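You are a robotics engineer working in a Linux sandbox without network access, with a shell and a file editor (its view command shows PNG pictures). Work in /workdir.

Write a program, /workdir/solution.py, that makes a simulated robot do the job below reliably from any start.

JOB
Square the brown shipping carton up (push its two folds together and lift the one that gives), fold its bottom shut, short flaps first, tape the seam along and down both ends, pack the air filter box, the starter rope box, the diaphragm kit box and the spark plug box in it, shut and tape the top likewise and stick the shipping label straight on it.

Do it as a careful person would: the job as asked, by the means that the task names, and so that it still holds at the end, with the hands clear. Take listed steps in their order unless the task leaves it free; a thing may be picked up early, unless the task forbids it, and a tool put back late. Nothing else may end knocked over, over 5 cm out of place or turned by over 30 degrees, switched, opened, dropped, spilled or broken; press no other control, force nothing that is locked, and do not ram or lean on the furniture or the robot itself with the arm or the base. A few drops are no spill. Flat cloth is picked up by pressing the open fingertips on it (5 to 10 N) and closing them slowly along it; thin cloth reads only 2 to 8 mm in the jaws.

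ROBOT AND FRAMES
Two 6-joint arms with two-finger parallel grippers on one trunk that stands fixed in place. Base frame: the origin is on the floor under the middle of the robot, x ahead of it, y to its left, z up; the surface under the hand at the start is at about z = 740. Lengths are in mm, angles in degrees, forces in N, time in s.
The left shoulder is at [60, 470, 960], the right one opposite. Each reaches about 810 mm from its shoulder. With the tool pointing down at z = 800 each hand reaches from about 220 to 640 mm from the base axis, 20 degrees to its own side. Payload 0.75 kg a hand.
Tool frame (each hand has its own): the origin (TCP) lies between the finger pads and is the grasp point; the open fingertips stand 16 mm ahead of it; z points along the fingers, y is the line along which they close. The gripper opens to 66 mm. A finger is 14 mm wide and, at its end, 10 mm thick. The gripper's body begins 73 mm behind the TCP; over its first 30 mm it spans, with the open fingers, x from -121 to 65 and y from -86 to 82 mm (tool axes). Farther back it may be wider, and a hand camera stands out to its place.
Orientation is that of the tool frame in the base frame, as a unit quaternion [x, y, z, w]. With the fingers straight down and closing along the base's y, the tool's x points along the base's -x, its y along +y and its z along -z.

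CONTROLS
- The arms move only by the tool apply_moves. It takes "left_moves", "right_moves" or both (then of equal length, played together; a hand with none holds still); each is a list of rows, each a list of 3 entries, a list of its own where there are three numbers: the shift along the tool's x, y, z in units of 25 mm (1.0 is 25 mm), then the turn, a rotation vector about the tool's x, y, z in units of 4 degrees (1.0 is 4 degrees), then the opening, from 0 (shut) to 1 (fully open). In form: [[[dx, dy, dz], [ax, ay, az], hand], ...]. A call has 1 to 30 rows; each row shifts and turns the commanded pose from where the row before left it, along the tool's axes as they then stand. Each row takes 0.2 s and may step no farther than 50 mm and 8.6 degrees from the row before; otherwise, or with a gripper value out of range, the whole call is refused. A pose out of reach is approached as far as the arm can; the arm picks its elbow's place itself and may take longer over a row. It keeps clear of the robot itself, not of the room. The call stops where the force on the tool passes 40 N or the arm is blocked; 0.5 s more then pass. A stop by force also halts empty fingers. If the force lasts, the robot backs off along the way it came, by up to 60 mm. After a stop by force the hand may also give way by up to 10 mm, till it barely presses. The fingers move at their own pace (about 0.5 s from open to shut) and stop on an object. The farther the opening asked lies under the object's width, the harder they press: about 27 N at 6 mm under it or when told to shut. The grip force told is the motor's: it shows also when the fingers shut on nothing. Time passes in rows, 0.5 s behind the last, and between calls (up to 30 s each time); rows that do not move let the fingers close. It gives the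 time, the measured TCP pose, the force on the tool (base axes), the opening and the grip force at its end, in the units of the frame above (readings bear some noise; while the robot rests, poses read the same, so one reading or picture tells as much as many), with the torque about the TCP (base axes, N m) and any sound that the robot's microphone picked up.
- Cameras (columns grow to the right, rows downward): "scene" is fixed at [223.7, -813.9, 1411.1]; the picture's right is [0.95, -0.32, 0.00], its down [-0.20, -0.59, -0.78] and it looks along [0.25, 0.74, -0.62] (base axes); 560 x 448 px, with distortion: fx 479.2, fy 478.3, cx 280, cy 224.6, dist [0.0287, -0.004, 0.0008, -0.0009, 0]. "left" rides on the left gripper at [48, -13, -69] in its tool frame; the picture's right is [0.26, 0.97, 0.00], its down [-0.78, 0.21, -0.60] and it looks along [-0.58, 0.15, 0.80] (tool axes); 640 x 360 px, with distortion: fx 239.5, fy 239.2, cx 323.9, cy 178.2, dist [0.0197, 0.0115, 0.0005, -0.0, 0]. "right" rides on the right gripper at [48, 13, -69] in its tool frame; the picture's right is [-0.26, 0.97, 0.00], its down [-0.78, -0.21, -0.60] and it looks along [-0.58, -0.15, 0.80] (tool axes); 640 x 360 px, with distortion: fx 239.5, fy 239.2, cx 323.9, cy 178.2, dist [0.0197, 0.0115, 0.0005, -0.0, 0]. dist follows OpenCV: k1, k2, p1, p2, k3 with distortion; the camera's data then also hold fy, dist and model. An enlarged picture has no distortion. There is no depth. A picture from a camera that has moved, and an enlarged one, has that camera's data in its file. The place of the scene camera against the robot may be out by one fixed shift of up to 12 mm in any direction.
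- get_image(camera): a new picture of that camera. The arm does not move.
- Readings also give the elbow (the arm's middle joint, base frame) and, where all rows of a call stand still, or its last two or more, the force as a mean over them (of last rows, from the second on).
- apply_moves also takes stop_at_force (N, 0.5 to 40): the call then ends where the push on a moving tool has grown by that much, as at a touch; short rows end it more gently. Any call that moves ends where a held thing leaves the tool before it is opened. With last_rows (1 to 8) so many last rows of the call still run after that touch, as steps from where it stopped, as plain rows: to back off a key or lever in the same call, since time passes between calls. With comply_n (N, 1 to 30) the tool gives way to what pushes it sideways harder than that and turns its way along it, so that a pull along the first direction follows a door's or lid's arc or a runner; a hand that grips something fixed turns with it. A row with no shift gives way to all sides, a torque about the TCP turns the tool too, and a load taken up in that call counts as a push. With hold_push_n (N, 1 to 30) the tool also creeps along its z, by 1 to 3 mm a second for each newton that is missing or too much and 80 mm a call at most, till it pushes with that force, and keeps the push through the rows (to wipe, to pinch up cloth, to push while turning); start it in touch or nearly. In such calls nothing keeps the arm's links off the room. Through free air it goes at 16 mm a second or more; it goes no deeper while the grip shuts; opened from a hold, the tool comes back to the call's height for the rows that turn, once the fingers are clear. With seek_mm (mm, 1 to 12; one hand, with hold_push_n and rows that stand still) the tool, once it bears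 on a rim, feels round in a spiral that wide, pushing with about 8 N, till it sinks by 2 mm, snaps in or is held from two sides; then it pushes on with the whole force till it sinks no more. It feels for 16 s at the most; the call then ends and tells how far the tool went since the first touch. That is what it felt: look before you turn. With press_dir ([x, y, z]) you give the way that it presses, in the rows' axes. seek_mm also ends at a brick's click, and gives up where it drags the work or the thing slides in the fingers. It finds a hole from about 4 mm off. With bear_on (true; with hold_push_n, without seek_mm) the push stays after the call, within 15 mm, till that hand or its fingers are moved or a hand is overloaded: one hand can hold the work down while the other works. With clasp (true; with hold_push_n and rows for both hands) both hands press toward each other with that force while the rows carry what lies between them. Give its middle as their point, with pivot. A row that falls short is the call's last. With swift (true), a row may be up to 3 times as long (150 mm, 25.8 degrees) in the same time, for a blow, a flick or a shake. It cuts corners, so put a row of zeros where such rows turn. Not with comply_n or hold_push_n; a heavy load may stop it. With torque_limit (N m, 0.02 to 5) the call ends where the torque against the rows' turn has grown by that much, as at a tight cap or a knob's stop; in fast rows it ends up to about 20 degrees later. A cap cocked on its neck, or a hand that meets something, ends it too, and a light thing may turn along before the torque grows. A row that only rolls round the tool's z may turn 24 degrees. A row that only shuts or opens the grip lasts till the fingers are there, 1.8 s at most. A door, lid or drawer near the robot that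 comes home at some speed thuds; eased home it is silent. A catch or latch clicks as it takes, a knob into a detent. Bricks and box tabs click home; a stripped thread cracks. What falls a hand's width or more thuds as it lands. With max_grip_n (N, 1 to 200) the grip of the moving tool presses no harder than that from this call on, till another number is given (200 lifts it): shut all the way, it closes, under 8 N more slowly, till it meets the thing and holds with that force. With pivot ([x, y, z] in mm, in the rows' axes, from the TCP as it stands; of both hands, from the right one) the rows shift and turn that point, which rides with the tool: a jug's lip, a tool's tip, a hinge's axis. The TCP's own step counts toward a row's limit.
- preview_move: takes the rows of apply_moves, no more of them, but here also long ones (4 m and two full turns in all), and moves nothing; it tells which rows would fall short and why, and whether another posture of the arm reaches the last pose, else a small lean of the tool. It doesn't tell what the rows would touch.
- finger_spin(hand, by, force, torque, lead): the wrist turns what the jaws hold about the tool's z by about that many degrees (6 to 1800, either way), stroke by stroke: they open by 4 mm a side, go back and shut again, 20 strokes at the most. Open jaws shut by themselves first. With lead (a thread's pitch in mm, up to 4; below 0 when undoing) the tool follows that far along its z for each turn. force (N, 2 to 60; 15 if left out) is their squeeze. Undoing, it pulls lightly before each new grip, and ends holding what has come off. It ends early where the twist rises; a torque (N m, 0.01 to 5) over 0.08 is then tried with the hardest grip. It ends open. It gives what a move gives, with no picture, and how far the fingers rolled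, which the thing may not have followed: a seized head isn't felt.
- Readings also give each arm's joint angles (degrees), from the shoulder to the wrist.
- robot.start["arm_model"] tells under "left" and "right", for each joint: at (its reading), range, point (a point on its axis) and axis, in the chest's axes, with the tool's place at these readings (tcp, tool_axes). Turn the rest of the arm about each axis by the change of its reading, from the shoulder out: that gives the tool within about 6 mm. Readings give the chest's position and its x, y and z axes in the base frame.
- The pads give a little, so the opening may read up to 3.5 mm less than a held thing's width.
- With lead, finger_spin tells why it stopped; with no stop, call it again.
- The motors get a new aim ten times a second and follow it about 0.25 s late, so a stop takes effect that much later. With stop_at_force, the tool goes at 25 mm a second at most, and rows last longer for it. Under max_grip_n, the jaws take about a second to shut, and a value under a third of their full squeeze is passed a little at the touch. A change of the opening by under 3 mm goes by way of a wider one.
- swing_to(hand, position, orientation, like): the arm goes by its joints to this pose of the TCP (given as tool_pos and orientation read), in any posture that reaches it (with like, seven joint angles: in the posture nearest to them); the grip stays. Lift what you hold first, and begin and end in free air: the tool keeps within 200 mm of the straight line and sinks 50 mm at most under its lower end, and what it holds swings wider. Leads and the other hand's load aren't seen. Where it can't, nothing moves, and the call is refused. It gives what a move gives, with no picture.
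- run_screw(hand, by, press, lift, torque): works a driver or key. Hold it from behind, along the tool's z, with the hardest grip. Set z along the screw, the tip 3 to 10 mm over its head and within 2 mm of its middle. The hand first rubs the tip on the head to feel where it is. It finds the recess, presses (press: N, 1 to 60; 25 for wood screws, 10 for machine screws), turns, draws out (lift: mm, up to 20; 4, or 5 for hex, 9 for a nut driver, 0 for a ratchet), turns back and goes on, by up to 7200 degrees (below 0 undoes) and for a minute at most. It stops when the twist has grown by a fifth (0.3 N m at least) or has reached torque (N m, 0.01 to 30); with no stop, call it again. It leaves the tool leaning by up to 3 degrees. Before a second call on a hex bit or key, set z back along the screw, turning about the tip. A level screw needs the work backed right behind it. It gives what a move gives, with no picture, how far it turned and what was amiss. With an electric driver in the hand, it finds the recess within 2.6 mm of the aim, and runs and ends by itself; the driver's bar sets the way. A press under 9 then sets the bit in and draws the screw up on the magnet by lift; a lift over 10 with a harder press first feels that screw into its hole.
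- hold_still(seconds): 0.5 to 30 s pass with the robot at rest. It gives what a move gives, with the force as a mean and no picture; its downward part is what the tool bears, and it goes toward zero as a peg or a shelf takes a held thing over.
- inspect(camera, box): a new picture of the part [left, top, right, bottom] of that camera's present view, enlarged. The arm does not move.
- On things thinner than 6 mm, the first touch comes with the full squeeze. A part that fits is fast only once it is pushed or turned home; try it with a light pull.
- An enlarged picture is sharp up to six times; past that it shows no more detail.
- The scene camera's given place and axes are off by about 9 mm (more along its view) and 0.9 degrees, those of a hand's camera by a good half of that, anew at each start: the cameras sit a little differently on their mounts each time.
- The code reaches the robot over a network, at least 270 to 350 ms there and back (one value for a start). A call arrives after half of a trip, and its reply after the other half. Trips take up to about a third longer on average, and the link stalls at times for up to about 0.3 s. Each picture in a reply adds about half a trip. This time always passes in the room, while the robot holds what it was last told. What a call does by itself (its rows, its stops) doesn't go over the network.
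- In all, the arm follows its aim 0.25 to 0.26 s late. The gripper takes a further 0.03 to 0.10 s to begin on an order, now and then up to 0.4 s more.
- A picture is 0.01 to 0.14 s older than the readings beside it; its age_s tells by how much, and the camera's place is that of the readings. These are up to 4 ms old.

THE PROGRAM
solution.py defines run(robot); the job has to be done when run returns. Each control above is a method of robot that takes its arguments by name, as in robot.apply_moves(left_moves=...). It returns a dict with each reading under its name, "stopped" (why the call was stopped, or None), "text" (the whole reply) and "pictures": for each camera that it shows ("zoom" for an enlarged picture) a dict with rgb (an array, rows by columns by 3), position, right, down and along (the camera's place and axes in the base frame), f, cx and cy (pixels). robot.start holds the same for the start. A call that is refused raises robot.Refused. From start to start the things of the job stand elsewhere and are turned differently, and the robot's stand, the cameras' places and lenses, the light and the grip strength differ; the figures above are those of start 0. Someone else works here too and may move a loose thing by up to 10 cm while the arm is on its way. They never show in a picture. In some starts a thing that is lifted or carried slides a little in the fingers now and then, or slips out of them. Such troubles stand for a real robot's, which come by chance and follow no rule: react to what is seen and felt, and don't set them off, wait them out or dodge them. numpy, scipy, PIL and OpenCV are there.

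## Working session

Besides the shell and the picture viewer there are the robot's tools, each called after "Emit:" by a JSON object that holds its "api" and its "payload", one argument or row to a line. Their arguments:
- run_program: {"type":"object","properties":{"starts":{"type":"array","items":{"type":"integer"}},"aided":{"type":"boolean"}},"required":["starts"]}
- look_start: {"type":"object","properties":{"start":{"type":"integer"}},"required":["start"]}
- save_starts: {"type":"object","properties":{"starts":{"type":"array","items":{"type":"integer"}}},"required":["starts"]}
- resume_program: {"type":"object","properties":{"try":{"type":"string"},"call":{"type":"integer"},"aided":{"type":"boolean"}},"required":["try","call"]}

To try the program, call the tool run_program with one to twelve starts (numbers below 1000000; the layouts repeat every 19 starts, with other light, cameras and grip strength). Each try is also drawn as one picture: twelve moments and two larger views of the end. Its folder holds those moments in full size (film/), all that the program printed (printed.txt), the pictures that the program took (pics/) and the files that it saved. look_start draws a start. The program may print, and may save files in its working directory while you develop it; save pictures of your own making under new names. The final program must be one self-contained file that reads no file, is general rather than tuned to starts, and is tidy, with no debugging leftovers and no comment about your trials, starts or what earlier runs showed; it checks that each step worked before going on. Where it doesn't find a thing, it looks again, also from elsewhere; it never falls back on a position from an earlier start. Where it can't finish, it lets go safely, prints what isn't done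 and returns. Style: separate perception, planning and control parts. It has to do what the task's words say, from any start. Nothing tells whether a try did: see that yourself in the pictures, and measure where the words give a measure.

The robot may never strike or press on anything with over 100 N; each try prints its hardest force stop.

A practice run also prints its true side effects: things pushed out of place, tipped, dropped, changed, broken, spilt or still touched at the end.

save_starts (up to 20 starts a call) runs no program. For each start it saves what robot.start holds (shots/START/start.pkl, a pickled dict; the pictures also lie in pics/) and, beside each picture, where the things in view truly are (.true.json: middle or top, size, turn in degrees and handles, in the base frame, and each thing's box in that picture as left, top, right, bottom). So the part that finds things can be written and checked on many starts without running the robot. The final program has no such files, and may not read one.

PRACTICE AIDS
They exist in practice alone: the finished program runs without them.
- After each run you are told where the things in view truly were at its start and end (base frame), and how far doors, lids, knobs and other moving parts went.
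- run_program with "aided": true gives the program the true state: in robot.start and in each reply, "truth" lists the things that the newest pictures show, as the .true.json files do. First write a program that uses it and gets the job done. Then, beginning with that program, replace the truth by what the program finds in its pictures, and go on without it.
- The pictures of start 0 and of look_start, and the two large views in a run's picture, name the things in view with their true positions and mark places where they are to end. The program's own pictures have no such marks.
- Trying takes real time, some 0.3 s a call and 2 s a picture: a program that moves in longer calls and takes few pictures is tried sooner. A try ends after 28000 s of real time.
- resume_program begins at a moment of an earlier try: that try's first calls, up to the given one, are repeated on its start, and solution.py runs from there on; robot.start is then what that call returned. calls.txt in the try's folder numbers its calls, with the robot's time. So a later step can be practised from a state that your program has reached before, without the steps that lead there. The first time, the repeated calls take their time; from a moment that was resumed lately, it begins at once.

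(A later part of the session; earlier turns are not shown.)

```bash
cd /workdir; wc -l src/*; cat src/a_geometry.py src/b_camera.py
```

```text
   347 src/a_geometry.py
   305 src/b_camera.py
   257 src/c_things.py
   272 src/d_control.py
   597 src/e_plan.py
   766 src/f_job.py
  2544 total
"""Squares up, tapes, packs, shuts and labels a shipping carton with two arms.

Parts: geometry and kinematics, perception, control, planning, and the job's steps.
Lengths are in mm, angles in degrees, forces in N; places are in the base frame.
"""
import contextlib
import functools
import itertools
import re

import cv2
import numpy as np
from scipy.ndimage import map_coordinates
from scipy.optimize import least_squares
from scipy.spatial.distance import cdist
from scipy.spatial.transform import Rotation


class Failure(Exception):
    """A step could not be finished."""


# ======================================================================================
# Geometry and kinematics
# ======================================================================================

TABLE = 740.0
HANDS = ("left", "right")
SIDE = {"left": 1, "right": -1}
X, Y, UP = np.eye(3)
POINTING_DOWN = np.diag([-1.0, 1.0, -1.0])
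JOINT_RANGE = np.array([[-175, 175], [-104, 70], [2, 178], [-175, 175], [-105, 126], [-175, 175]], float)
ELBOW_OFFSET, UPPER_ARM, FOREARM, WRIST_TO_TCP = 59.5, 300.0, 300.0, 199.7
UPRIGHT_WRIST = np.array([0, 0, 90, 0, 80, 0], float)
FULL_OPENING = 66.0
TIP = 16.0


def vec(*values):
    return np.array(values, float)


def unit(v):
    return np.asarray(v, float) / np.linalg.norm(v)


def cosd(a):
    return np.cos(np.radians(a))


def sind(a):
    return np.sin(np.radians(a))


def bearing(v):
    return float(np.degrees(np.arctan2(v[1], v[0])))


def wrap(angle, period=360.0):
    return (angle + period / 2) % period - period / 2


def rot_x(a):
    c, s = cosd(a), sind(a)
    return np.array([[1, 0, 0], [0, c, -s], [0, s, c]])


def rot_y(a):
    c, s = cosd(a), sind(a)
    return np.array([[c, 0, s], [0, 1, 0], [-s, 0, c]])


def rot_z(a):
    c, s = cosd(a), sind(a)
    return np.array([[c, -s, 0], [s, c, 0], [0, 0, 1]])


def rot_of(rotvec):
    return cv2.Rodrigues(np.radians(np.asarray(rotvec, float)))[0]


def rotvec_of(rot):
    return np.degrees(Rotation.from_matrix(rot).as_rotvec())


def axes_from(z, x=None, y=None):
    """Axes with z as given, and x or y as near to the given direction as can be."""
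    z = unit(z)
    if y is None:
        y = np.cross(z, x)
    x = unit(np.cross(y, z))
    return np.column_stack([x, np.cross(z, x), z])


class Pose:
    """A place and three axes (the columns of rot)."""

    def __init__(self, pos=(0, 0, 0), rot=np.eye(3)):
        self.pos, self.rot = np.array(pos, float), np.array(rot, float)

    def __matmul__(self, other):
        if isinstance(other, Pose):
            return Pose(self.pos + self.rot @ other.pos, self.rot @ other.rot)
        return np.asarray(other, float) @ self.rot.T + self.pos

    def inv(self):
        return Pose(-self.rot.T @ self.pos, self.rot.T)

    def shifted(self, by):
        return Pose(self.pos + by, self.rot)

    def advanced(self, by):
        return self.shifted(by * self.rot[:, 2])

    def toward(self, other, part):
        turn = rot_of(part * rotvec_of(self.rot.T @ other.rot))
        return Pose(self.pos + part * (other.pos - self.pos), self.rot @ turn)

    def gap(self, other):
        """Distance and angle to another pose."""
        return np.linalg.norm(other.pos - self.pos), np.linalg.norm(rotvec_of(self.rot.T @ other.rot))

    @property
    def yaw(self):
        return bearing(self.rot[:, 0])


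def on_table(x, y, yaw=0.0, z=TABLE):
    return Pose((x, y, z), rot_z(yaw))


def corners(half):
    return np.array(list(itertools.product((-1, 1), repeat=3))) * half


def off_block(points, pose, half):
    """How far the points are outside a block with those half sizes; below 0 inside it."""
    over = np.abs((points - pose.pos) @ pose.rot) - half
    return np.linalg.norm(np.maximum(over, 0), axis=-1) + np.minimum(over.max(-1), 0)


def footprint(pose, half):
    """Points round the sides of a block, at its middle's height."""
    return pose @ (np.array([(x, y, 0) for x in np.linspace(-1, 1, 5) for y in np.linspace(-1, 1, 3) if max(abs(x), abs(y)) == 1]) * half)


def finger_points(opening, side):
    """Points on one finger, in tool axes, from its tip back."""
    return np.array([(k * x, side * (opening / 2 + y * thick), z)
                     for x, thick, z in ((4, 5, TIP), (16, 14, -12), (29, 22, -40)) for k in (1, -1) for y in (0, 1)], float)


def shoulder(hand):
    return vec(60, 470 * SIDE[hand], 960)


def arm_points(hand, q):
    """Elbow, wrist and tool pose at these joint angles."""
    s = -SIDE[hand]
    rot = rot_z(s * q[0]) @ rot_y(q[1])
    elbow = shoulder(hand) + rot @ vec(ELBOW_OFFSET, 0, UPPER_ARM)
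    rot = rot @ rot_y(q[2])
    wrist = elbow + FOREARM * rot[:, 2]
    rot = rot @ rot_z(s * q[3]) @ rot_y(q[4]) @ rot_z(s * q[5])
    return elbow, wrist, Pose(wrist + WRIST_TO_TCP * rot[:, 2], rot)


def forward(hand, q):
    return arm_points(hand, q)[2]


def joint_axes(hand, q):
    """A point on each joint's axis, and the axes."""
    s = -SIDE[hand]
    elbow, wrist, tool = arm_points(hand, q)
    across = rot_z(s * q[0])[:, 1]
    fore = rot_z(s * q[0]) @ rot_y(q[1] + q[2]) @ rot_z(s * q[3])
    return (np.array([shoulder(hand), shoulder(hand), elbow, wrist, wrist, wrist]),
            np.array([s * UP, across, across, s * fore[:, 2], fore[:, 1], s * tool.rot[:, 2]]))


def joint_torques(hand, q, point, force):
    """The joints' torques (N m) that a force at that point makes."""
    origins, axes = joint_axes(hand, q)
    return (np.cross(point - origins, force) * axes).sum(1) / 1000


def postures(hand, pose):
    """Both sets of joint angles (wrist flipped or not) that give the pose, whatever the ranges."""
    s = -SIDE[hand]
    wrist = pose.pos - WRIST_TO_TCP * pose.rot[:, 2] - shoulder(hand)
    out, upper = np.hypot(wrist[0], wrist[1]), np.hypot(ELBOW_OFFSET, UPPER_ARM)
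    cos_bend = (wrist @ wrist - upper ** 2 - FOREARM ** 2) / (2 * upper * FOREARM)
    if abs(cos_bend) > 1:
        return []
    bend, lead = np.degrees(np.arccos(cos_bend)), bearing((UPPER_ARM, ELBOW_OFFSET))
    q1, q3 = bearing(wrist), bend + lead
    q2 = bearing((wrist[2], out)) - bearing((upper + FOREARM * cos_bend, FOREARM * sind(bend))) - lead
    m = (rot_z(q1) @ rot_y(q2 + q3)).T @ pose.rot
    q5 = np.degrees(np.arccos(np.clip(m[2, 2], -1, 1)))
    return [vec(s * q1, q2, q3, s * bearing(k * m[:, 2]), k * q5, s * bearing((-k * m[2, 0], k * m[2, 1])))
            for k in (1, -1)]


def joint_room(q):
    """How far the joints are from the ends of their ranges; a nearly straight arm counts as an end."""
    return min(np.minimum(q - JOINT_RANGE[:, 0], JOINT_RANGE[:, 1] - q).min(), q[2] - 20)


def inverse(hand, pose, near=UPRIGHT_WRIST, room=0.0):
    """The reachable posture nearest to the given one, or None."""
    found = [q for q in postures(hand, pose) if joint_room(q) >= room]
    return min(found, key=lambda q: np.abs(q - near)[3:].sum(), default=None)


def line(start, *goals, step=30.0, turn=6.0):
    """Poses along straight lines through the goals, in steps of at most that length and turn."""
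    path = []
    for goal in goals:
        distance, angle = start.gap(goal)
        count = max(1, int(np.ceil(max(distance / step, angle / turn) - 1e-6)))
        path += [start.toward(goal, k / count) for k in range(1, count + 1)]
        start = goal
    return path


def joint_line(hand, start, goal, step=36.0, turn=7.0):
    """Joint angles along a straight line in joint space, in steps that keep the tool to those limits."""
    fine = np.linspace(start, goal, 25)
    poses = [forward(hand, q) for q in fine]
    cost = np.cumsum([0] + [max(np.divide(a.gap(b), (step, turn))) + 1e-6 for a, b in zip(poses, poses[1:])])
    parts = np.interp(np.linspace(0, cost[-1], int(np.ceil(cost[-1])) + 1), cost, np.linspace(0, 1, 25))
    return [start + part * (goal - start) for part in parts[1:]]


# The carton's measures, from hinge to hinge: half its length and width, the card's thickness,
# and for the long and the short flaps how far their hinges are from the middle.
HALF_LENGTH, HALF_WIDTH, CARD, FLAP = 110.0, 75.0, 3.5, 76.2
LONG_HINGE, SHORT_HINGE = 50.8, 46.8
HALF_OUTSIDE = vec(HALF_LENGTH + CARD, HALF_WIDTH + CARD, LONG_HINGE + CARD / 2)
WALLS, BOTTOM, TOP = ("left", "right", "front", "back"), -1, 1


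class Carton:
    """The carton in axes at its middle: x toward the right wall, y toward the front wall, z toward the top.

    The corner angle is 0 when it is flat and 90 when it is square; a flap's is 0 when open and 90 when shut.
    """

    def __init__(self, pose, corner=90.0, flaps=None):
        self.pose, self.corner = pose, corner
        self.flaps = {**{(wall, end): 0.0 for wall in WALLS for end in (BOTTOM, TOP)}, **(flaps or {})}

    @staticmethod
    def resting(x, y, yaw, roll, flaps=None, corner=90.0):
        """The carton on the table, rolled about its length: upright at 0, on its front at -90, bottom up at 180."""
        pose = Pose((x, y, 0), rot_z(yaw) @ rot_x(roll))
        return Carton(pose.shifted(UP * (TABLE - Carton(pose, corner, flaps).points()[:, 2].min())), corner, flaps)

    @staticmethod
    def lying(front, corner):
        """The carton that lies on its front wall, whose middle is at that place on the table."""
        middle = (HALF_WIDTH * cosd(corner), 0, CARD + HALF_WIDTH * sind(corner))
        return Carton(front @ Pose(middle, rot_x(-90)), corner)

    def wall(self, name):
        """Axes in the middle of a wall's card, with y toward the top and z outward."""
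        across = vec(cosd(self.corner), -sind(self.corner), 0)
        if name in ("left", "right"):
            middle, outward = vec(HALF_LENGTH, 0, 0), np.cross(UP, across)
        else:
            middle, outward = -HALF_WIDTH * across, vec(0, 1, 0)
        sign = 1 if name in ("right", "front") else -1
        return self.pose @ Pose(sign * (middle + outward * CARD / 2), axes_from(sign * outward, y=UP))

    def flap(self, name, end, angle=None):
        """Axes in the middle of a flap's hinge, with y toward its free edge and z outward."""
        hinge = SHORT_HINGE if name in ("left", "right") else LONG_HINGE
        angle = self.flaps[name, end] if angle is None else angle
        return self.wall(name) @ Pose((0, end * hinge, 0), rot_z(90 - 90 * end) @ rot_x(-angle))

    def panels(self):
        """Each wall and flap by name: the axes in its middle, and its half sizes."""
        found = {}
        for name in WALLS:
            half, hinge = (HALF_WIDTH, SHORT_HINGE) if name in ("left", "right") else (HALF_LENGTH, LONG_HINGE)
            found[name] = self.wall(name), vec(half, hinge, CARD / 2)
            for end in (BOTTOM, TOP):
                found[name, end] = self.flap(name, end) @ Pose((0, FLAP / 2, 0)), vec(half - 2, FLAP / 2, CARD / 2)
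        return found

    def points(self):
        """The corners of all its panels."""
        return np.concatenate([pose @ corners(half) for pose, half in self.panels().values()])

    def rim(self):
        """Points along the edges of all its panels."""
        square = np.concatenate([np.linspace(a, b, 7) for a, b in (((-1, -1), (1, -1)), ((-1, 1), (1, 1)), ((-1, -1), (-1, 1)), ((1, -1), (1, 1)))])
        return np.concatenate([pose @ (np.c_[square, np.ones(len(square))] * half) for pose, half in self.panels().values()])

    def parts(self):
        return self.points().reshape(-1, 8, 3)

    def moved(self, pose):
        return Carton(pose, self.corner, self.flaps)

    @property
    def front(self):
        """Where the middle of the front wall is on the table, when the carton lies on it."""
        return on_table(*self.wall("front").pos[:2], self.pose.yaw)

    @property
    def roll(self):
        return 90.0 * round(bearing((self.pose.rot[2, 2], self.pose.rot[2, 1])) / 90)

    @property
    def upper_end(self):
        return TOP if self.pose.rot[2, 2] > 0 else BOTTOM

    @property
    def standing(self):
        """Level axes in the middle of the carton that stands on one of its ends."""
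        return Pose(self.pose.pos, rot_z(self.pose.yaw))

    def upper_flaps(self):
        """The flaps of the upper end, by where they are as seen from the robot."""
        end = self.upper_end
        far, near = ("front", "back") if end == TOP else ("back", "front")
        return {"left": ("left", end), "right": ("right", end), "far": (far, end), "near": (near, end)}

    def set_upper(self, **angles):
        self.flaps.update({self.upper_flaps()[place]: angle for place, angle in angles.items()})


# The tape gun, in axes at its middle as it lies: x from the handle to the roller, y toward the roll.
GUN_LEVEL, GUN_WEIGHT = TABLE + 29, 4.5
GUN_MASS_CENTRE, ROLL, ROLL_RADIUS, ROLLER, ROLLER_RADIUS = vec(30, 0, 0), vec(35.5, 8.5, 0), 55.0, vec(141.5, -51, 0), 12.0
HANDLE, HANDLE_HALF, HUB_RADIUS = vec(-88.5, -17, 0), vec(65, 11, 15), 37.0
GUN_BLOCKS = ([(Pose(HANDLE), HANDLE_HALF), (Pose((110, -38, 0)), vec(44, 25, 29))] +
              [(Pose(ROLL, rot_z(turn)), vec(52, 22, 29)) for turn in range(0, 180, 45)])

# Half sizes of the boxes, and of the label, whose y points along it into its feeder.
BOXES = {"air filter box": vec(42, 28, 17), "starter rope box": vec(33, 27, 15),
         "diaphragm kit box": vec(36, 24, 11), "spark plug box": vec(44, 13, 13)}
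BOX_COLOURS = dict(zip(BOXES, ("blue", "green", "red", "yellow")))
LABEL_LEVEL, LABEL_HALF = TABLE + 75, vec(38, 57, 0)
FEEDER, FEEDER_HALF = vec(0, 26, -37.5), vec(60, 59, 37.5)


# ======================================================================================
# Perception: cameras and their calibration
# ======================================================================================

class View:
    """One picture with its camera; the camera's axes are right, down and along."""

    def __init__(self, picture):
        self.rgb = np.asarray(picture["rgb"])
        u, _, vt = np.linalg.svd(np.column_stack([picture[k] for k in ("right", "down", "along")]))
        self.pose = self.told = Pose(picture["position"], u @ vt)
        self.focal = vec(picture["f"], picture.get("fy", picture["f"]))
        self.centre = vec(picture["cx"], picture["cy"]) - 0.5
        self.dist = np.array(picture.get("dist", np.zeros(5)), float)
        self.smooth = cv2.GaussianBlur(self.rgb.astype(np.float32), (0, 0), 0.6)
        self.size = vec(self.rgb.shape[1], self.rgb.shape[0])

    def masks(self):
        return colour_masks(self)

    def project(self, points, pose=None):
        pose = pose or self.pose
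        local = (np.asarray(points, float) - pose.pos) @ pose.rot
        depth = np.maximum(local[..., 2], 1.0)
        x, y = local[..., 0] / depth, local[..., 1] / depth
        k1, k2, p1, p2 = self.dist[:4]
        r2 = np.minimum(x * x + y * y, 4.0)
        radial = 1 + k1 * r2 + k2 * r2 * r2
        x, y = x * radial + 2 * p1 * x * y + p2 * (r2 + 2 * x * x), y * radial + p1 * (r2 + 2 * y * y) + 2 * p2 * x * y
        return np.stack([x, y], -1) * self.focal + self.centre

    def rays(self, pixels, pose=None):
        """Directions of sight through the pixels."""
        flat = (np.asarray(pixels, float).reshape(-1, 1, 2) - self.centre) / self.focal
        flat = cv2.undistortPoints(flat, np.eye(3), self.dist).reshape(-1, 2)
        return np.c_[flat, np.ones(len(flat))] @ (pose or self.pose).rot.T

    def on_level(self, pixels, z, pose=None):
        """Where the pixels lie if they are at height z."""
        pose = pose or self.pose
        rays = self.rays(pixels, pose)
        return pose.pos + rays * ((z - pose.pos[2]) / np.minimum(rays[:, 2:], -1e-3))

    def shows(self, pixels, border=3):
        return ((pixels >= border) & (pixels < self.size - 1 - border)).all(-1)


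def sample(image, pixels):
    """The image's values at these (column, row) places."""
    if image.ndim == 3:
        return np.stack([sample(image[..., k], pixels) for k in range(image.shape[2])], -1)
    return map_coordinates(image, [pixels[..., 1], pixels[..., 0]], order=1, mode="nearest")


def grown(mask, by):
    """The mask grown by so many pixels, or shrunk if that is negative."""
    kernel = cv2.getStructuringElement(cv2.MORPH_ELLIPSE, (2 * abs(by) + 1,) * 2)
    return (cv2.dilate if by > 0 else cv2.erode)(mask.astype(np.uint8), kernel) > 0


def blobs(mask, least):
    """The connected parts of a mask that have at least so many pixels, largest first."""
    count, labels, stats, _ = cv2.connectedComponentsWithStats(mask.astype(np.uint8), connectivity=4)
    order = sorted(range(1, count), key=lambda k: -stats[k, cv2.CC_STAT_AREA])
    return [labels == k for k in order if stats[k, cv2.CC_STAT_AREA] >= least]


def outline_of(mask):
    contours, _ = cv2.findContours(mask.astype(np.uint8), cv2.RETR_EXTERNAL, cv2.CHAIN_APPROX_NONE)
    return np.concatenate(contours).reshape(-1, 2).astype(float)


def pixels_of(mask):
    return np.argwhere(mask)[:, ::-1].astype(float)


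def silhouette(view, parts, scale=1):
    """The pixels that convex parts cover, each part given by its corner points."""
    cover = np.zeros((int(view.size[1]) // scale, int(view.size[0]) // scale), np.uint8)
    for part in parts:
        pixels = np.clip((view.project(part) + 0.5) / scale - 0.5, -4000, 4000)
        cv2.fillConvexPoly(cover, cv2.convexHull(np.int32(np.round(8 * pixels))), 1, shift=3)
    return cover > 0


def at_pixels(mask, pixels):
    column, row = np.moveaxis(np.round(pixels).astype(int), -1, 0)
    return mask[np.clip(row, 0, mask.shape[0] - 1), np.clip(column, 0, mask.shape[1] - 1)]


def softened(residuals, scale):
    """Residuals whose squares make the Cauchy loss, so that stray ones count little."""
    return np.sign(residuals) * np.sqrt(np.log1p((residuals / scale) ** 2))


def finger_mask(view):
    """The dark pixels where the fingers of the camera's own hand are; they take on the colour of things near them."""
    fingers = [finger_points(view.opening, side) for side in (1, -1)]
    parts = [view.tool @ np.concatenate([finger, finger[-4:] * (1.2, 1, 1.5)]) for finger in fingers]
    return grown(silhouette(view, parts), 12) & (view.smooth.max(2) < 75)


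def colour_masks(view):
    """The picture's pixels by colour. The table's own green takes out the camera's colour cast."""
    logs, light = np.log(cv2.GaussianBlur(view.smooth, (0, 0), 0.6) + 4), view.smooth.max(2)
    red, blue = logs[..., 0] - logs[..., 1], logs[..., 2] - logs[..., 1]
    table = (np.abs(red + 0.15) < 0.12) & (np.abs(blue + 0.14) < 0.13) & (light > 60)
    if table.mean() > 0.02:
        red, blue = red - np.median(red[table]) - 0.14, blue - np.median(blue[table]) - 0.14
    masks = {"table": np.hypot(red + 0.14, blue + 0.14) < 0.085,
             "card": (red > 0.05) & (red < 0.44) & (blue < -0.1) & (blue > -0.72) & (light > 45),
             "carton": (red > 0.03) & (red < 0.6) & (red - blue > 0.22),
             "blue": (blue > 0.17) & (red < -0.17),
             "green": (red < -0.33) & (blue < -0.2),
             "red": (red > 0.55) & (blue > -0.5),
             "yellow": (blue < -0.62) & (red < 0.1 - 0.22 * blue) & (red > -0.15),
             "white": (np.hypot(red, blue) < 0.1) & (light > 150)}
    masks["pale"] = (light > 1.2 * np.median(light[table] if table.any() else light)) & ~masks["card"] & ~masks["table"]
    fingers, shade = finger_mask(view), (red < -0.07) & (red + blue < -0.12)
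    grey = (light < 85) & (light - view.smooth.min(2) < 8 + 0.12 * light) & ~shade
    return {"robot": grown(grown(grey, -3), 3) | fingers, **{name: mask & (light > 22) & ~fingers for name, mask in masks.items()}}


class Calibration:
    """How an arm and its camera truly lie against their readings."""

    SPREAD = vec(1, 0.6, 0.4, 3, 1.5, 3, 5, 5, 5, 0.5, 0.5, 0.5, 2.5, 2.5, 1)

    def __init__(self, hand, values=np.zeros(15)):
        self.hand, self.values = hand, np.array(values)
        self.joint_zero, self.base_shift = self.values[:6], self.values[12:]
        self.mount_shift, self.mount_turn = self.values[6:9], rot_of(self.values[9:12])

    def tool(self, read, q):
        """The tool's true pose, from its read pose and joint angles."""
        slip = forward(self.hand, q + self.joint_zero) @ forward(self.hand, q).inv()
        return (slip @ read).shifted(self.base_shift)

    def camera(self, told, read, q):
        mount = read.inv() @ told
        return self.tool(read, q) @ Pose(mount.pos + self.mount_shift, self.mount_turn @ mount.rot)


# The flat carton, in axes at the middle of its lower long wall: x toward the fold that
# rises, y toward the top flaps.
FLAT_LEFT, FLAT_RIGHT, FLAT_HALF_WIDTH, FLAT_TOP = -110.5, 260.5, 127.0, 12.3
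FLAT_MIDDLE = (FLAT_LEFT + FLAT_RIGHT) / 2


def flat_edges(spacing=7.0):
    """Points on the flat carton's outline, with their outward directions and the layer they are on."""
    def slope(x):
        return 6.9 + (x + 110) * 0.036

    edges = [((-111, -44, 6.9), (-111, 44, 6.9), (-1, 0, 0), 0), ((261, -47, FLAT_TOP), (261, 47, FLAT_TOP), (1, 0, 0), 0)]
    for s in (1, -1):
        edges += [((-104, 127 * s, 3), (34, 127 * s, 3), (0, s, 0), 1),
                  ((-104, 123.2 * s, slope(-104)), (34, 123.2 * s, slope(34)), (0, s, 0), 2),
                  ((46, 127 * s, FLAT_TOP), (254, 127 * s, FLAT_TOP), (0, s, 0), 0),
                  ((-108, 54 * s, 6.9), (-108, 120 * s, 6.9), (-1, 0, 0), 0),
                  ((258, 54 * s, FLAT_TOP), (258, 124 * s, FLAT_TOP), (1, 0, 0), 0)]
    rows = [np.r_[point, out, layer] for a, b, out, layer in edges
            for point in np.linspace(a, b, int(np.linalg.norm(np.subtract(a, b)) / spacing) + 1)]
    rows = np.array(rows)
    return rows[:, :3], rows[:, 3:6], rows[:, 6]


def flat_blob(view, near=None):
    """The flat carton's pixels: the card-coloured patch of the right size on the table."""
    best, best_area = None, 25e3
    for blob in blobs(grown(grown(view.masks["card"], 2), -4), 1500):
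        points = view.on_level(outline_of(blob), TABLE + 10)[:, :2].astype(np.float32)
        middle, sides, _ = cv2.minAreaRect(points)
        area = cv2.contourArea(cv2.convexHull(points))
        off = np.hypot(*np.subtract(middle, (400, -70) if near is None else near[:2]))
        if off < 260 and max(sides) < 480 and min(sides) < 350 and area > best_area:
            best, best_area = grown(blob, 2), area
    return best


def flat_rim(view, blob):
    """The blob's outline where it is the carton's own, not a finger's or the picture's."""
    rim = outline_of(blob)[::3]
    return rim[view.shows(rim) & (sample(grown(view.masks["robot"], 6).astype(np.float32), rim) == 0)]


def off_flat_outline(points, flat):
    local = np.abs((flat.inv() @ points)[:, :2] - (FLAT_MIDDLE, 0)) - ((FLAT_RIGHT - FLAT_LEFT) / 2 - 2, FLAT_HALF_WIDTH)
    return np.linalg.norm(np.maximum(local, 0), axis=1) + np.minimum(local.max(1), 0)


def find_flat(view):
    """The flat carton's pose from one picture, or None. Its slots tell which end is which."""
    blob = flat_blob(view)
    if blob is None:
        return None
    points = view.on_level(flat_rim(view, blob), TABLE + 10)
    middle = view.on_level(pixels_of(blob)[::7], TABLE + 10).mean(0)

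    def pose(x):
        return on_table(x[0], x[1], x[2]) @ Pose((-FLAT_MIDDLE, 0, 0))

    fits = [least_squares(lambda x: softened(off_flat_outline(points, pose(x)), 12), (middle[0], middle[1], yaw))
            for yaw in range(-180, 0, 30)]
    x = min(fits, key=lambda fit: fit.cost).x
    own = view.masks["robot"].astype(np.float32)

    def slot_depth(flat):
        grid = np.array([[(40 + dx, s * y, 11) for dx in np.arange(-30, 31)] for s in (1, -1) for y in range(65, 115, 6)])
        pixels = view.project(flat @ grid)
        red = sample(view.smooth[..., 0], pixels)
        clear = (sample(own, pixels).max(1) == 0) & view.shows(pixels).all(1)
        return np.median((np.median(red, 1) - red.min(1))[clear]) if clear.any() else 25.0

    return max((pose(x), pose(x + (0, 0, 180))), key=slot_depth)


def card_edges(view, camera, points, outward, reach):
    """Near each outline point, where bright card ends: the pixels, their normals, and which were found."""
    pixels = view.project(points, camera)
    along = view.project(points + np.cross(outward, UP), camera) - pixels
    normal = np.c_[along[:, 1], -along[:, 0]] / np.linalg.norm(along, axis=1)[:, None]
    normal *= np.sign(((view.project(points + outward, camera) - pixels) * normal).sum(1))[:, None]
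    steps = np.arange(-reach, reach + 0.01, 0.25)
    probes, out = pixels[:, None] + steps[:, None] * normal[:, None], normal[:, None]
    red, card = view.smooth[..., 0], view.masks["card"].astype(np.float32)
    drop = sample(red, probes - 0.8 * out) - sample(red, probes + 0.8 * out)
    drop *= (sample(card, probes - 2.5 * out) > 0.5) & (sample(card, probes + 8 * out) < 0.5)
    peak = drop.argmax(1)
    weight = np.maximum(drop - 0.6 * drop.max(1, keepdims=True), 0) * (np.abs(steps - steps[peak, None]) <= 1.5)
    found = pixels + normal * ((weight @ steps) / (weight.sum(1) + 1e-6))[:, None]
    good = (drop.max(1) > 15) & (peak > 0) & (peak < len(steps) - 1) & view.shows(found)
    return found, normal, good & (sample(grown(view.masks["robot"], 5).astype(np.float32), found) == 0)


def flat_matches(view, camera, flat, reach):
    """Outline points (in the carton's axes) that this picture shows, with their pixels and normals."""
    points, outward, layer = flat_edges()
    lower, upper = (view.project(flat @ points[layer == k], camera) for k in (1, 2))
    out = view.project(flat @ (points + outward)[layer == 2], camera) - upper
    use = layer == 0
    use[layer == 1] = ((lower - upper) * out).sum(1) > 0
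    use[layer == 2] = ~use[layer == 1]
    found, normal, good = card_edges(view, camera, flat @ points[use], outward[use] @ flat.rot.T, reach)
    return points[use][good], found[good], normal[good]


def flat_misses(view, camera, flat, matches):
    points, found, normal = matches
    return ((view.project(flat @ points, camera) - found) * normal).sum(1)


def refine_flat(views, flat):
    """The flat carton's pose fitted to its edges in calibrated pictures; None if they do not show it near there."""
    x = start = vec(*flat.pos[:2], flat.yaw)

    def misses(x):
        return np.concatenate([flat_misses(view, view.pose, on_table(*x), found) for view, found in zip(views, matches)])

    for reach in (12, 5, 3):
        matches = [flat_matches(view, view.pose, on_table(*x), reach) for view in views]
        x = least_squares(lambda x: np.r_[softened(misses(x), reach / 3), (x - start) / (8, 8, 2)], x).x
    return on_table(*x) if (np.abs(misses(x)) < 2.5).sum() > 0.2 * len(flat_edges()[0]) * len(views) else None


def calibrate(views, flat):
    """Both arms' calibrations and the flat carton's pose, fitted to the hands' pictures of it.

    Also gives, for each picture, the part of its outline points that the fit meets within a pixel.
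    """
    rims = [(view, flat_blob(view, flat @ (FLAT_MIDDLE, 0, 0))) for view in views]
    rims = [(view, flat_rim(view, blob)) for view, blob in rims if blob is not None]
    start = np.r_[np.zeros(30), flat.pos[:2], flat.yaw]
    spread = np.r_[Calibration.SPREAD, Calibration.SPREAD, 100, 100, 30]

    def unpack(x):
        arms = {hand: Calibration(hand, x[15 * k:15 * k + 15]) for k, hand in enumerate(HANDS)}
        return arms, on_table(*x[30:])

    def camera(arms, view):
        return arms[view.hand].camera(view.told, view.read, view.joints)

    def rough(x, scale):
        arms, flat = unpack(x)
        off = [off_flat_outline(view.on_level(rim[::2], TABLE + 10, camera(arms, view)), flat) for view, rim in rims]
        return np.r_[0.3 * softened(np.concatenate(off), scale), (x - start) / spread]

    def misses(x, matches):
        arms, flat = unpack(x)
        return [flat_misses(view, camera(arms, view), flat, found) for view, found in zip(views, matches)]

    def fine(x, matches, scale):
        return np.r_[0.5 * softened(np.concatenate(misses(x, matches)), scale), (x - start) / spread]

    x = start
    for scale in (20, 5):
        x = least_squares(rough, x, args=(scale,), x_scale=spread, max_nfev=8).x
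    for reach, scale in ((7, 1.5), (3, 0.5), (2, 0.4)):
        arms, flat = unpack(x)
        matches = [flat_matches(view, camera(arms, view), flat, reach) for view in views]
        x = least_squares(fine, x, args=(matches, scale), x_scale=spread, max_nfev=6).x
    return (*unpack(x), [float((np.abs(miss) < 1).sum()) / len(flat_edges()[0]) for miss in misses(x, matches)])
```

```bash
cd /workdir; cat src/c_things.py
```

```text
# ======================================================================================
# Perception: finding things by their outlines
# ======================================================================================

def outline_points(view, parts):
    """Points on the parts' joint outline, as blends of their corner points, with its outward normals."""
    points, blends, normals, first = np.concatenate(parts), [], [], 0
    for part in parts:
        pixels = view.project(part)
        hull = cv2.convexHull(np.float32(pixels), returnPoints=False).ravel()
        for a, b in zip(hull, np.roll(hull, -1)):
            along = pixels[b] - pixels[a]
            count = min(int(np.linalg.norm(along) / 5 + 0.5), 24)
            for share in (np.arange(count) + 0.5) / max(count, 1):
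                blends.append(np.bincount((first + a, first + b), (1 - share, share), len(points)))
                normal = unit((along[1], -along[0]))
                normals.append(normal * np.sign(normal @ (pixels[a] - pixels.mean(0))))
        first += len(part)
    blends, normals = np.reshape(blends, (-1, len(points))), np.reshape(normals, (-1, 2))
    pixels = view.project(blends @ points)
    outer = ~at_pixels(silhouette(view, parts), pixels + 3 * normals) | ~view.shows(pixels)
    return blends[outer], normals[outer]


def mask_edges(view, mask, pixels, normals, reach):
    """Where the mask ends near each pixel, along its normal; the colours place that to a part of a pixel."""
    steps = np.arange(-reach - 4, reach + 4.5)
    inside = at_pixels(mask, pixels[:, None] + steps[:, None] * normals[:, None]).astype(float)
    fall = np.lib.stride_tricks.sliding_window_view(inside, 8, axis=1) @ np.repeat((0.25, -0.25), 4)
    places = steps[:fall.shape[1]] + 3.5
    best = (fall - 0.3 * np.abs(places) / reach).argmax(1)
    rough, fine = pixels + places[best, None] * normals, np.linspace(-3, 3, 13)
    colours = sample(view.smooth, rough[:, None] + fine[:, None] * normals[:, None])
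    change = np.linalg.norm(np.diff(colours, axis=1), axis=2) ** 3 + 1e-6
    shift = change @ (fine[1:] - 0.25) / change.sum(1)
    return rough + shift[:, None] * normals, fall[np.arange(len(best)), best] > 0.7


class Fit:
    """A model fitted to its outline in pictures, each with a mask of the thing.

    The model gives the thing's convex parts for some values. "seen" is the share of the outline
    that the pictures show, "met" the share of that which the fit meets, and "doubt" how far
    each value may be off.
    """

    def __init__(self, sights, model, start, spread, reaches=(12, 5, 3), within=1.5):
        self.values = start = np.array(start, float)
        hidden = [grown(view.masks["robot"] & ~mask, 3) for view, mask in sights]
        for reach in reaches:
            parts, matches, shown, total = model(self.values), [], 0, 0
            for (view, mask), robot in zip(sights, hidden):
                blends, normals = outline_points(view, parts)
                pixels = view.project(blends @ np.concatenate(parts))
                found, good = mask_edges(view, mask, pixels, normals, reach)
                clear = view.shows(pixels, 4) & ~at_pixels(robot, pixels)
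                good &= clear & view.shows(found, 4) & ~at_pixels(robot, found)
                matches.append((view, blends[good], found[good], normals[good]))
                shown, total = shown + clear.sum(), total + len(clear)

            def misses(values):
                points = np.concatenate(model(values))
                return np.concatenate([((view.project(blends @ points) - found) * normals).sum(1) for view, blends, found, normals in matches])

            solution = least_squares(lambda values: np.r_[softened(misses(values), reach / 4), (values - start) / spread],
                                     self.values, x_scale=spread, max_nfev=6)
            self.values = solution.x
        self.seen, self.met = shown / max(total, 1), (np.abs(misses(self.values)) < within).sum() / max(shown, 1)
        self.doubt = 2 * np.sqrt(np.diag(np.linalg.inv(solution.jac.T @ solution.jac)))


def filled(mask):
    hull = cv2.convexHull(np.int32(outline_of(mask)))
    return cv2.fillConvexPoly(np.zeros(mask.shape, np.uint8), hull, 1) > 0


def patches(view, colour, level, size, near=None, gaps=0.05):
    """The patches of a colour that would be a thing of about that size (mm) at that height: each filled, with its place.

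    Gaps of up to twice that share of the size are bridged.
    """
    gaps = 1 + int(gaps * size * view.focal[0] / max(view.pose.pos[2] - level, 110))
    for blob in blobs(grown(grown(view.masks[colour], gaps), -gaps), 80)[:8]:
        blob = filled(blob)
        place = view.on_level(pixels_of(blob).mean(0), level)[0]
        span = np.sqrt(blob.sum()) * ((place - view.pose.pos) @ view.pose.rot[:, 2]) / view.focal[0]
        within = np.hypot(*(place - near)[:2]) < 170 if near is not None else 190 < place[0] < 800 and abs(place[1]) < 720
        if within and 0.5 * size < span < 1.9 * size:
            yield blob, place


def best_fit(fits, seen=0.6, met=0.7):
    return max((fit for fit in fits if fit.seen > seen and fit.met > met and fit.doubt[:3].max() < 6), key=lambda fit: fit.met, default=None)


def with_pale_print(view, blob):
    """A box's patch with the white band and the glare that belong to it."""
    pale = view.masks["pale"] & grown(blob, int(np.sqrt(blob.sum()) / 2.5))
    return filled(blobs(grown(grown(blob | pale, 1), -1), 1)[0])


def find_box(view, name, near=None, tumbled=False, others=()):
    """A box on the table outside the other things' blocks, as its pose and half sizes, or None.

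    One that has tumbled may lie on any face.
    """
    def pose(values, half):
        return on_table(*values, TABLE + half[2])

    flat, found = BOXES[name], []
    for patch, place in patches(view, BOX_COLOURS[name], TABLE + 1.3 * flat[2], 2 * np.sqrt(flat[0] * flat[1]), near, gaps=0.2):
        if any(off_block(place, *block) < 15 for block in others):
            continue
        for handicap, half in zip((0, 0.08, 0.08), (flat, flat[[0, 2, 1]], flat[[1, 2, 0]]) if tumbled else (flat,)):
            for blob in (with_pale_print(view, patch), patch):
                reach = np.sqrt(blob.sum()) / 5
                fit = best_fit([Fit([(view, blob)], lambda values: [pose(values, half) @ corners(half)], (*place[:2], yaw), (30, 30, 40),
                                    (max(reach, 8), max(reach / 2, 5), 4), 1 + reach / 12) for yaw in (0, 45, 90, 135)], seen=0.5, met=0.6)
                if fit:
                    found.append((fit.met - handicap, (pose(fit.values, half), half)))
                    if fit.met > 0.85:
                        break
    return max(found, key=lambda pair: pair[0])[1] if found else None


def box_in_carton(view, name, carton):
    """Whether the view shows the box's colour inside the open carton."""
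    inside = carton.standing @ (corners(vec(HALF_LENGTH, HALF_WIDTH, 0))[::2] + SHORT_HINGE * UP)
    return (view.masks[BOX_COLOURS[name]] & silhouette(view, [inside])).sum() > 150


def find_label(view, near=None, level=LABEL_LEVEL):
    """The pose of the label that lies flat at that height, or None. Its y points away from the robot."""
    fits = []
    for blob, place in patches(view, "white", level, 93, near):
        fits += [Fit([(view, blob)], lambda values: [on_table(*values, level) @ corners(LABEL_HALF)[::2]],
                     (*place[:2], yaw), (30, 30, 40), (16, 6, 4), 2.5) for yaw in (-135, -90, -45, 0)]
    fit = best_fit(fits)
    return fit and on_table(*fit.values[:2], wrap(fit.values[2] + 90, 180) - 90, level)


def gun_reds():
    """The gun's red parts: the rounded handle and the face of the hub."""
    handle = [(x * (HANDLE_HALF[0] - inset), y * width, z * height) for x, y, z in corners(np.ones(3))
              for inset, width, height in ((4, 11, 10), (4, 6, 15), (0, 7, 11))]
    hub = [(HUB_RADIUS * cosd(a), HUB_RADIUS * sind(a), 27) for a in range(0, 360, 15)]
    return [HANDLE + handle, ROLL + hub]


def find_gun(view, near=None):
    """The pose of the tape gun as it lies with its roll up, or None."""
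    red, reds, fits = view.masks["red"], gun_reds(), []
    spine = HANDLE + np.linspace(-1, 1, 12)[:, None] * (55, 0, 0)
    for _, place in patches(view, "red", GUN_LEVEL + 27, 66, None if near is None else near @ ROLL):
        poses = [on_table(*place[:2], yaw, GUN_LEVEL) @ Pose(-ROLL) for yaw in range(-180, 180, 4)]
        covered = [(at_pixels(red, pixels) & view.shows(pixels)).mean() for pixels in (view.project(pose @ spine) for pose in poses)]
        start = poses[np.argmax(np.convolve(covered, (1, 2, 3, 2, 1), "same"))]
        fits.append(Fit([(view, red)], lambda values: [on_table(*values, GUN_LEVEL) @ part for part in reds],
                        (*start.pos[:2], start.yaw), (30, 30, 20), (16, 8, 5), 3))
    fit = best_fit(fits, seen=0.55)
    return fit and on_table(*fit.values, GUN_LEVEL)


def fit_carton(sights, carton, place, shear):
    """The fit of the carton's place, corner and open flaps, with the carton that it gives."""
    loose = [flap for flap, angle in carton.flaps.items() if angle < 80 and carton.flap(*flap).rot[2, 1] > 0.3]

    def model(values):
        return Carton.resting(*values[:3], carton.roll, {**carton.flaps, **dict(zip(loose, values[4:]))}, values[3])

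    fit = Fit(sights, lambda values: model(values).parts(), (*place, carton.corner, *(carton.flaps[flap] for flap in loose)),
              (30, 30, 12, shear, *(1 + min(abs(carton.flaps[flap]), 8) for flap in loose)), (18, 8, 4), 2)
    fit.carton = model(fit.values)
    return fit


def likely_places(sights, carton):
    """The places round the carton's supposed one where its shape covers the most card and the least else."""
    worths = [np.where(mask, 1.0, np.where(view.masks["robot"], 0.0, -2.0))[2::4, 2::4] for view, mask in sights]
    thought = vec(*carton.pose.pos[:2], carton.pose.yaw)
    shape = on_table(*thought).inv() @ carton.parts()

    def overlap(place):
        return sum(worth[silhouette(view, on_table(*place) @ shape, 4)].sum() for (view, _), worth in zip(sights, worths))

    steps = itertools.product(range(-120, 121, 24), range(-120, 121, 24), range(-36, 37, 12))
    return sorted((thought + step for step in steps), key=overlap)[-4:]


def find_carton(views, guesses, shear=2.0):
    """The carton, fitted from the ways in which it may stand; None if it is not seen."""
    sights = [(view, grown(grown(view.masks["carton"], 1), -1)) for view in views]
    fit = best_fit([fit_carton(sights, carton, (*carton.pose.pos[:2], carton.pose.yaw), shear) for carton in guesses], seen=0.35, met=0.6)
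    fit = fit or best_fit([fit_carton(sights, carton, place, shear) for carton in guesses
                           for place in likely_places(sights, carton)], seen=0.35, met=0.5)
    return fit and fit.carton


def gone_from(view, parts):
    """Whether the view shows bare table where those parts should be."""
    cover = grown(silhouette(view, parts), -10) & ~view.masks["robot"]
    return (cover & view.masks["table"]).sum() > 0.04 * cover.sum() + 100


def tape_share(views, points, normal, across):
    """At what share of the points a view shows another hue than on the card 45 mm to their side; None if none shows them."""
    shown, differs = np.zeros((2, len(points)), bool)
    for view in views:
        for side in (1, -1):
            pair = view.project(np.stack([points + 8 * side * across, points + 48 * side * across]))
            sight = view.pose.pos - points
            clear = (view.shows(pair) & ~at_pixels(view.masks["robot"], pair)).all(0) & (sight @ normal > 0.3 * np.linalg.norm(sight, axis=1))
            logs = np.log(sample(view.smooth, pair) + 4)
            hues = logs[..., ::2] - logs[..., 1:2]
            shown |= clear
            differs |= clear & (np.linalg.norm(hues[0] - hues[1], axis=1) > 0.09)
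    return differs.sum() / shown.sum() if shown.sum() >= 3 else None


class TableMap:
    """Which cells of the table's plane were seen to be bare table, and which were seen white."""

    CELL = 10.0
    PLACES = np.stack([*np.mgrid[180:820:CELL, -300:700:CELL], np.full((64, 100), TABLE)], -1)

    def __init__(self, views):
        self.bare, self.white = np.zeros((2, *self.PLACES.shape[:2]), bool)
        for view in views:
            sight = self.PLACES - view.pose.pos
            pixels = view.project(self.PLACES)
            shown = view.shows(pixels) & (sight @ view.pose.rot[:, 2] > 100) & (np.linalg.norm(sight, axis=2) < -2.6 * sight[..., 2])
            self.bare |= shown & at_pixels(grown(view.masks["table"], -1), pixels)
            self.white |= shown & at_pixels(view.masks["white"], pixels)

    def all_in(self, cells, points):
        index = np.round((points - self.PLACES[0, 0])[:, :2] / self.CELL).astype(int)
        return ((index >= 0) & (index < cells.shape)).all() and cells[tuple(index.T)].all()

    def covered_by(self, blocks, margin):
        return np.any([off_block(self.PLACES, pose, half + (0, 0, 100)) < margin for pose, half in blocks], axis=0)

    def usable(self, loose):
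        """The cells where a thing can be put, once the loose blocks are out of the way."""
        table = grown(grown(self.bare, -1), 1)
        return grown(grown(table | (self.covered_by(loose, 25) & filled(table)), 2), -3)

    def board(self, known):
        """Blocks for the white board that leans back on its foot behind the things, if it was seen."""
        found = blobs(self.white & ~grown(grown(self.bare, -1), 1) & ~self.covered_by(known, 35) & (self.PLACES[..., 0] > 540), 40)
        if not found:
            return []
        x, y, _ = self.PLACES[found[0]].T
        foot = y[x < x.min() + 60]
        return [(Pose((x.min() - 10 + back + 100, (foot.min() + foot.max()) / 2, TABLE)), vec(100, np.ptp(foot) / 2 + 30, height))
                for back, height in ((0, 60), (25, 130), (60, 280))]
```

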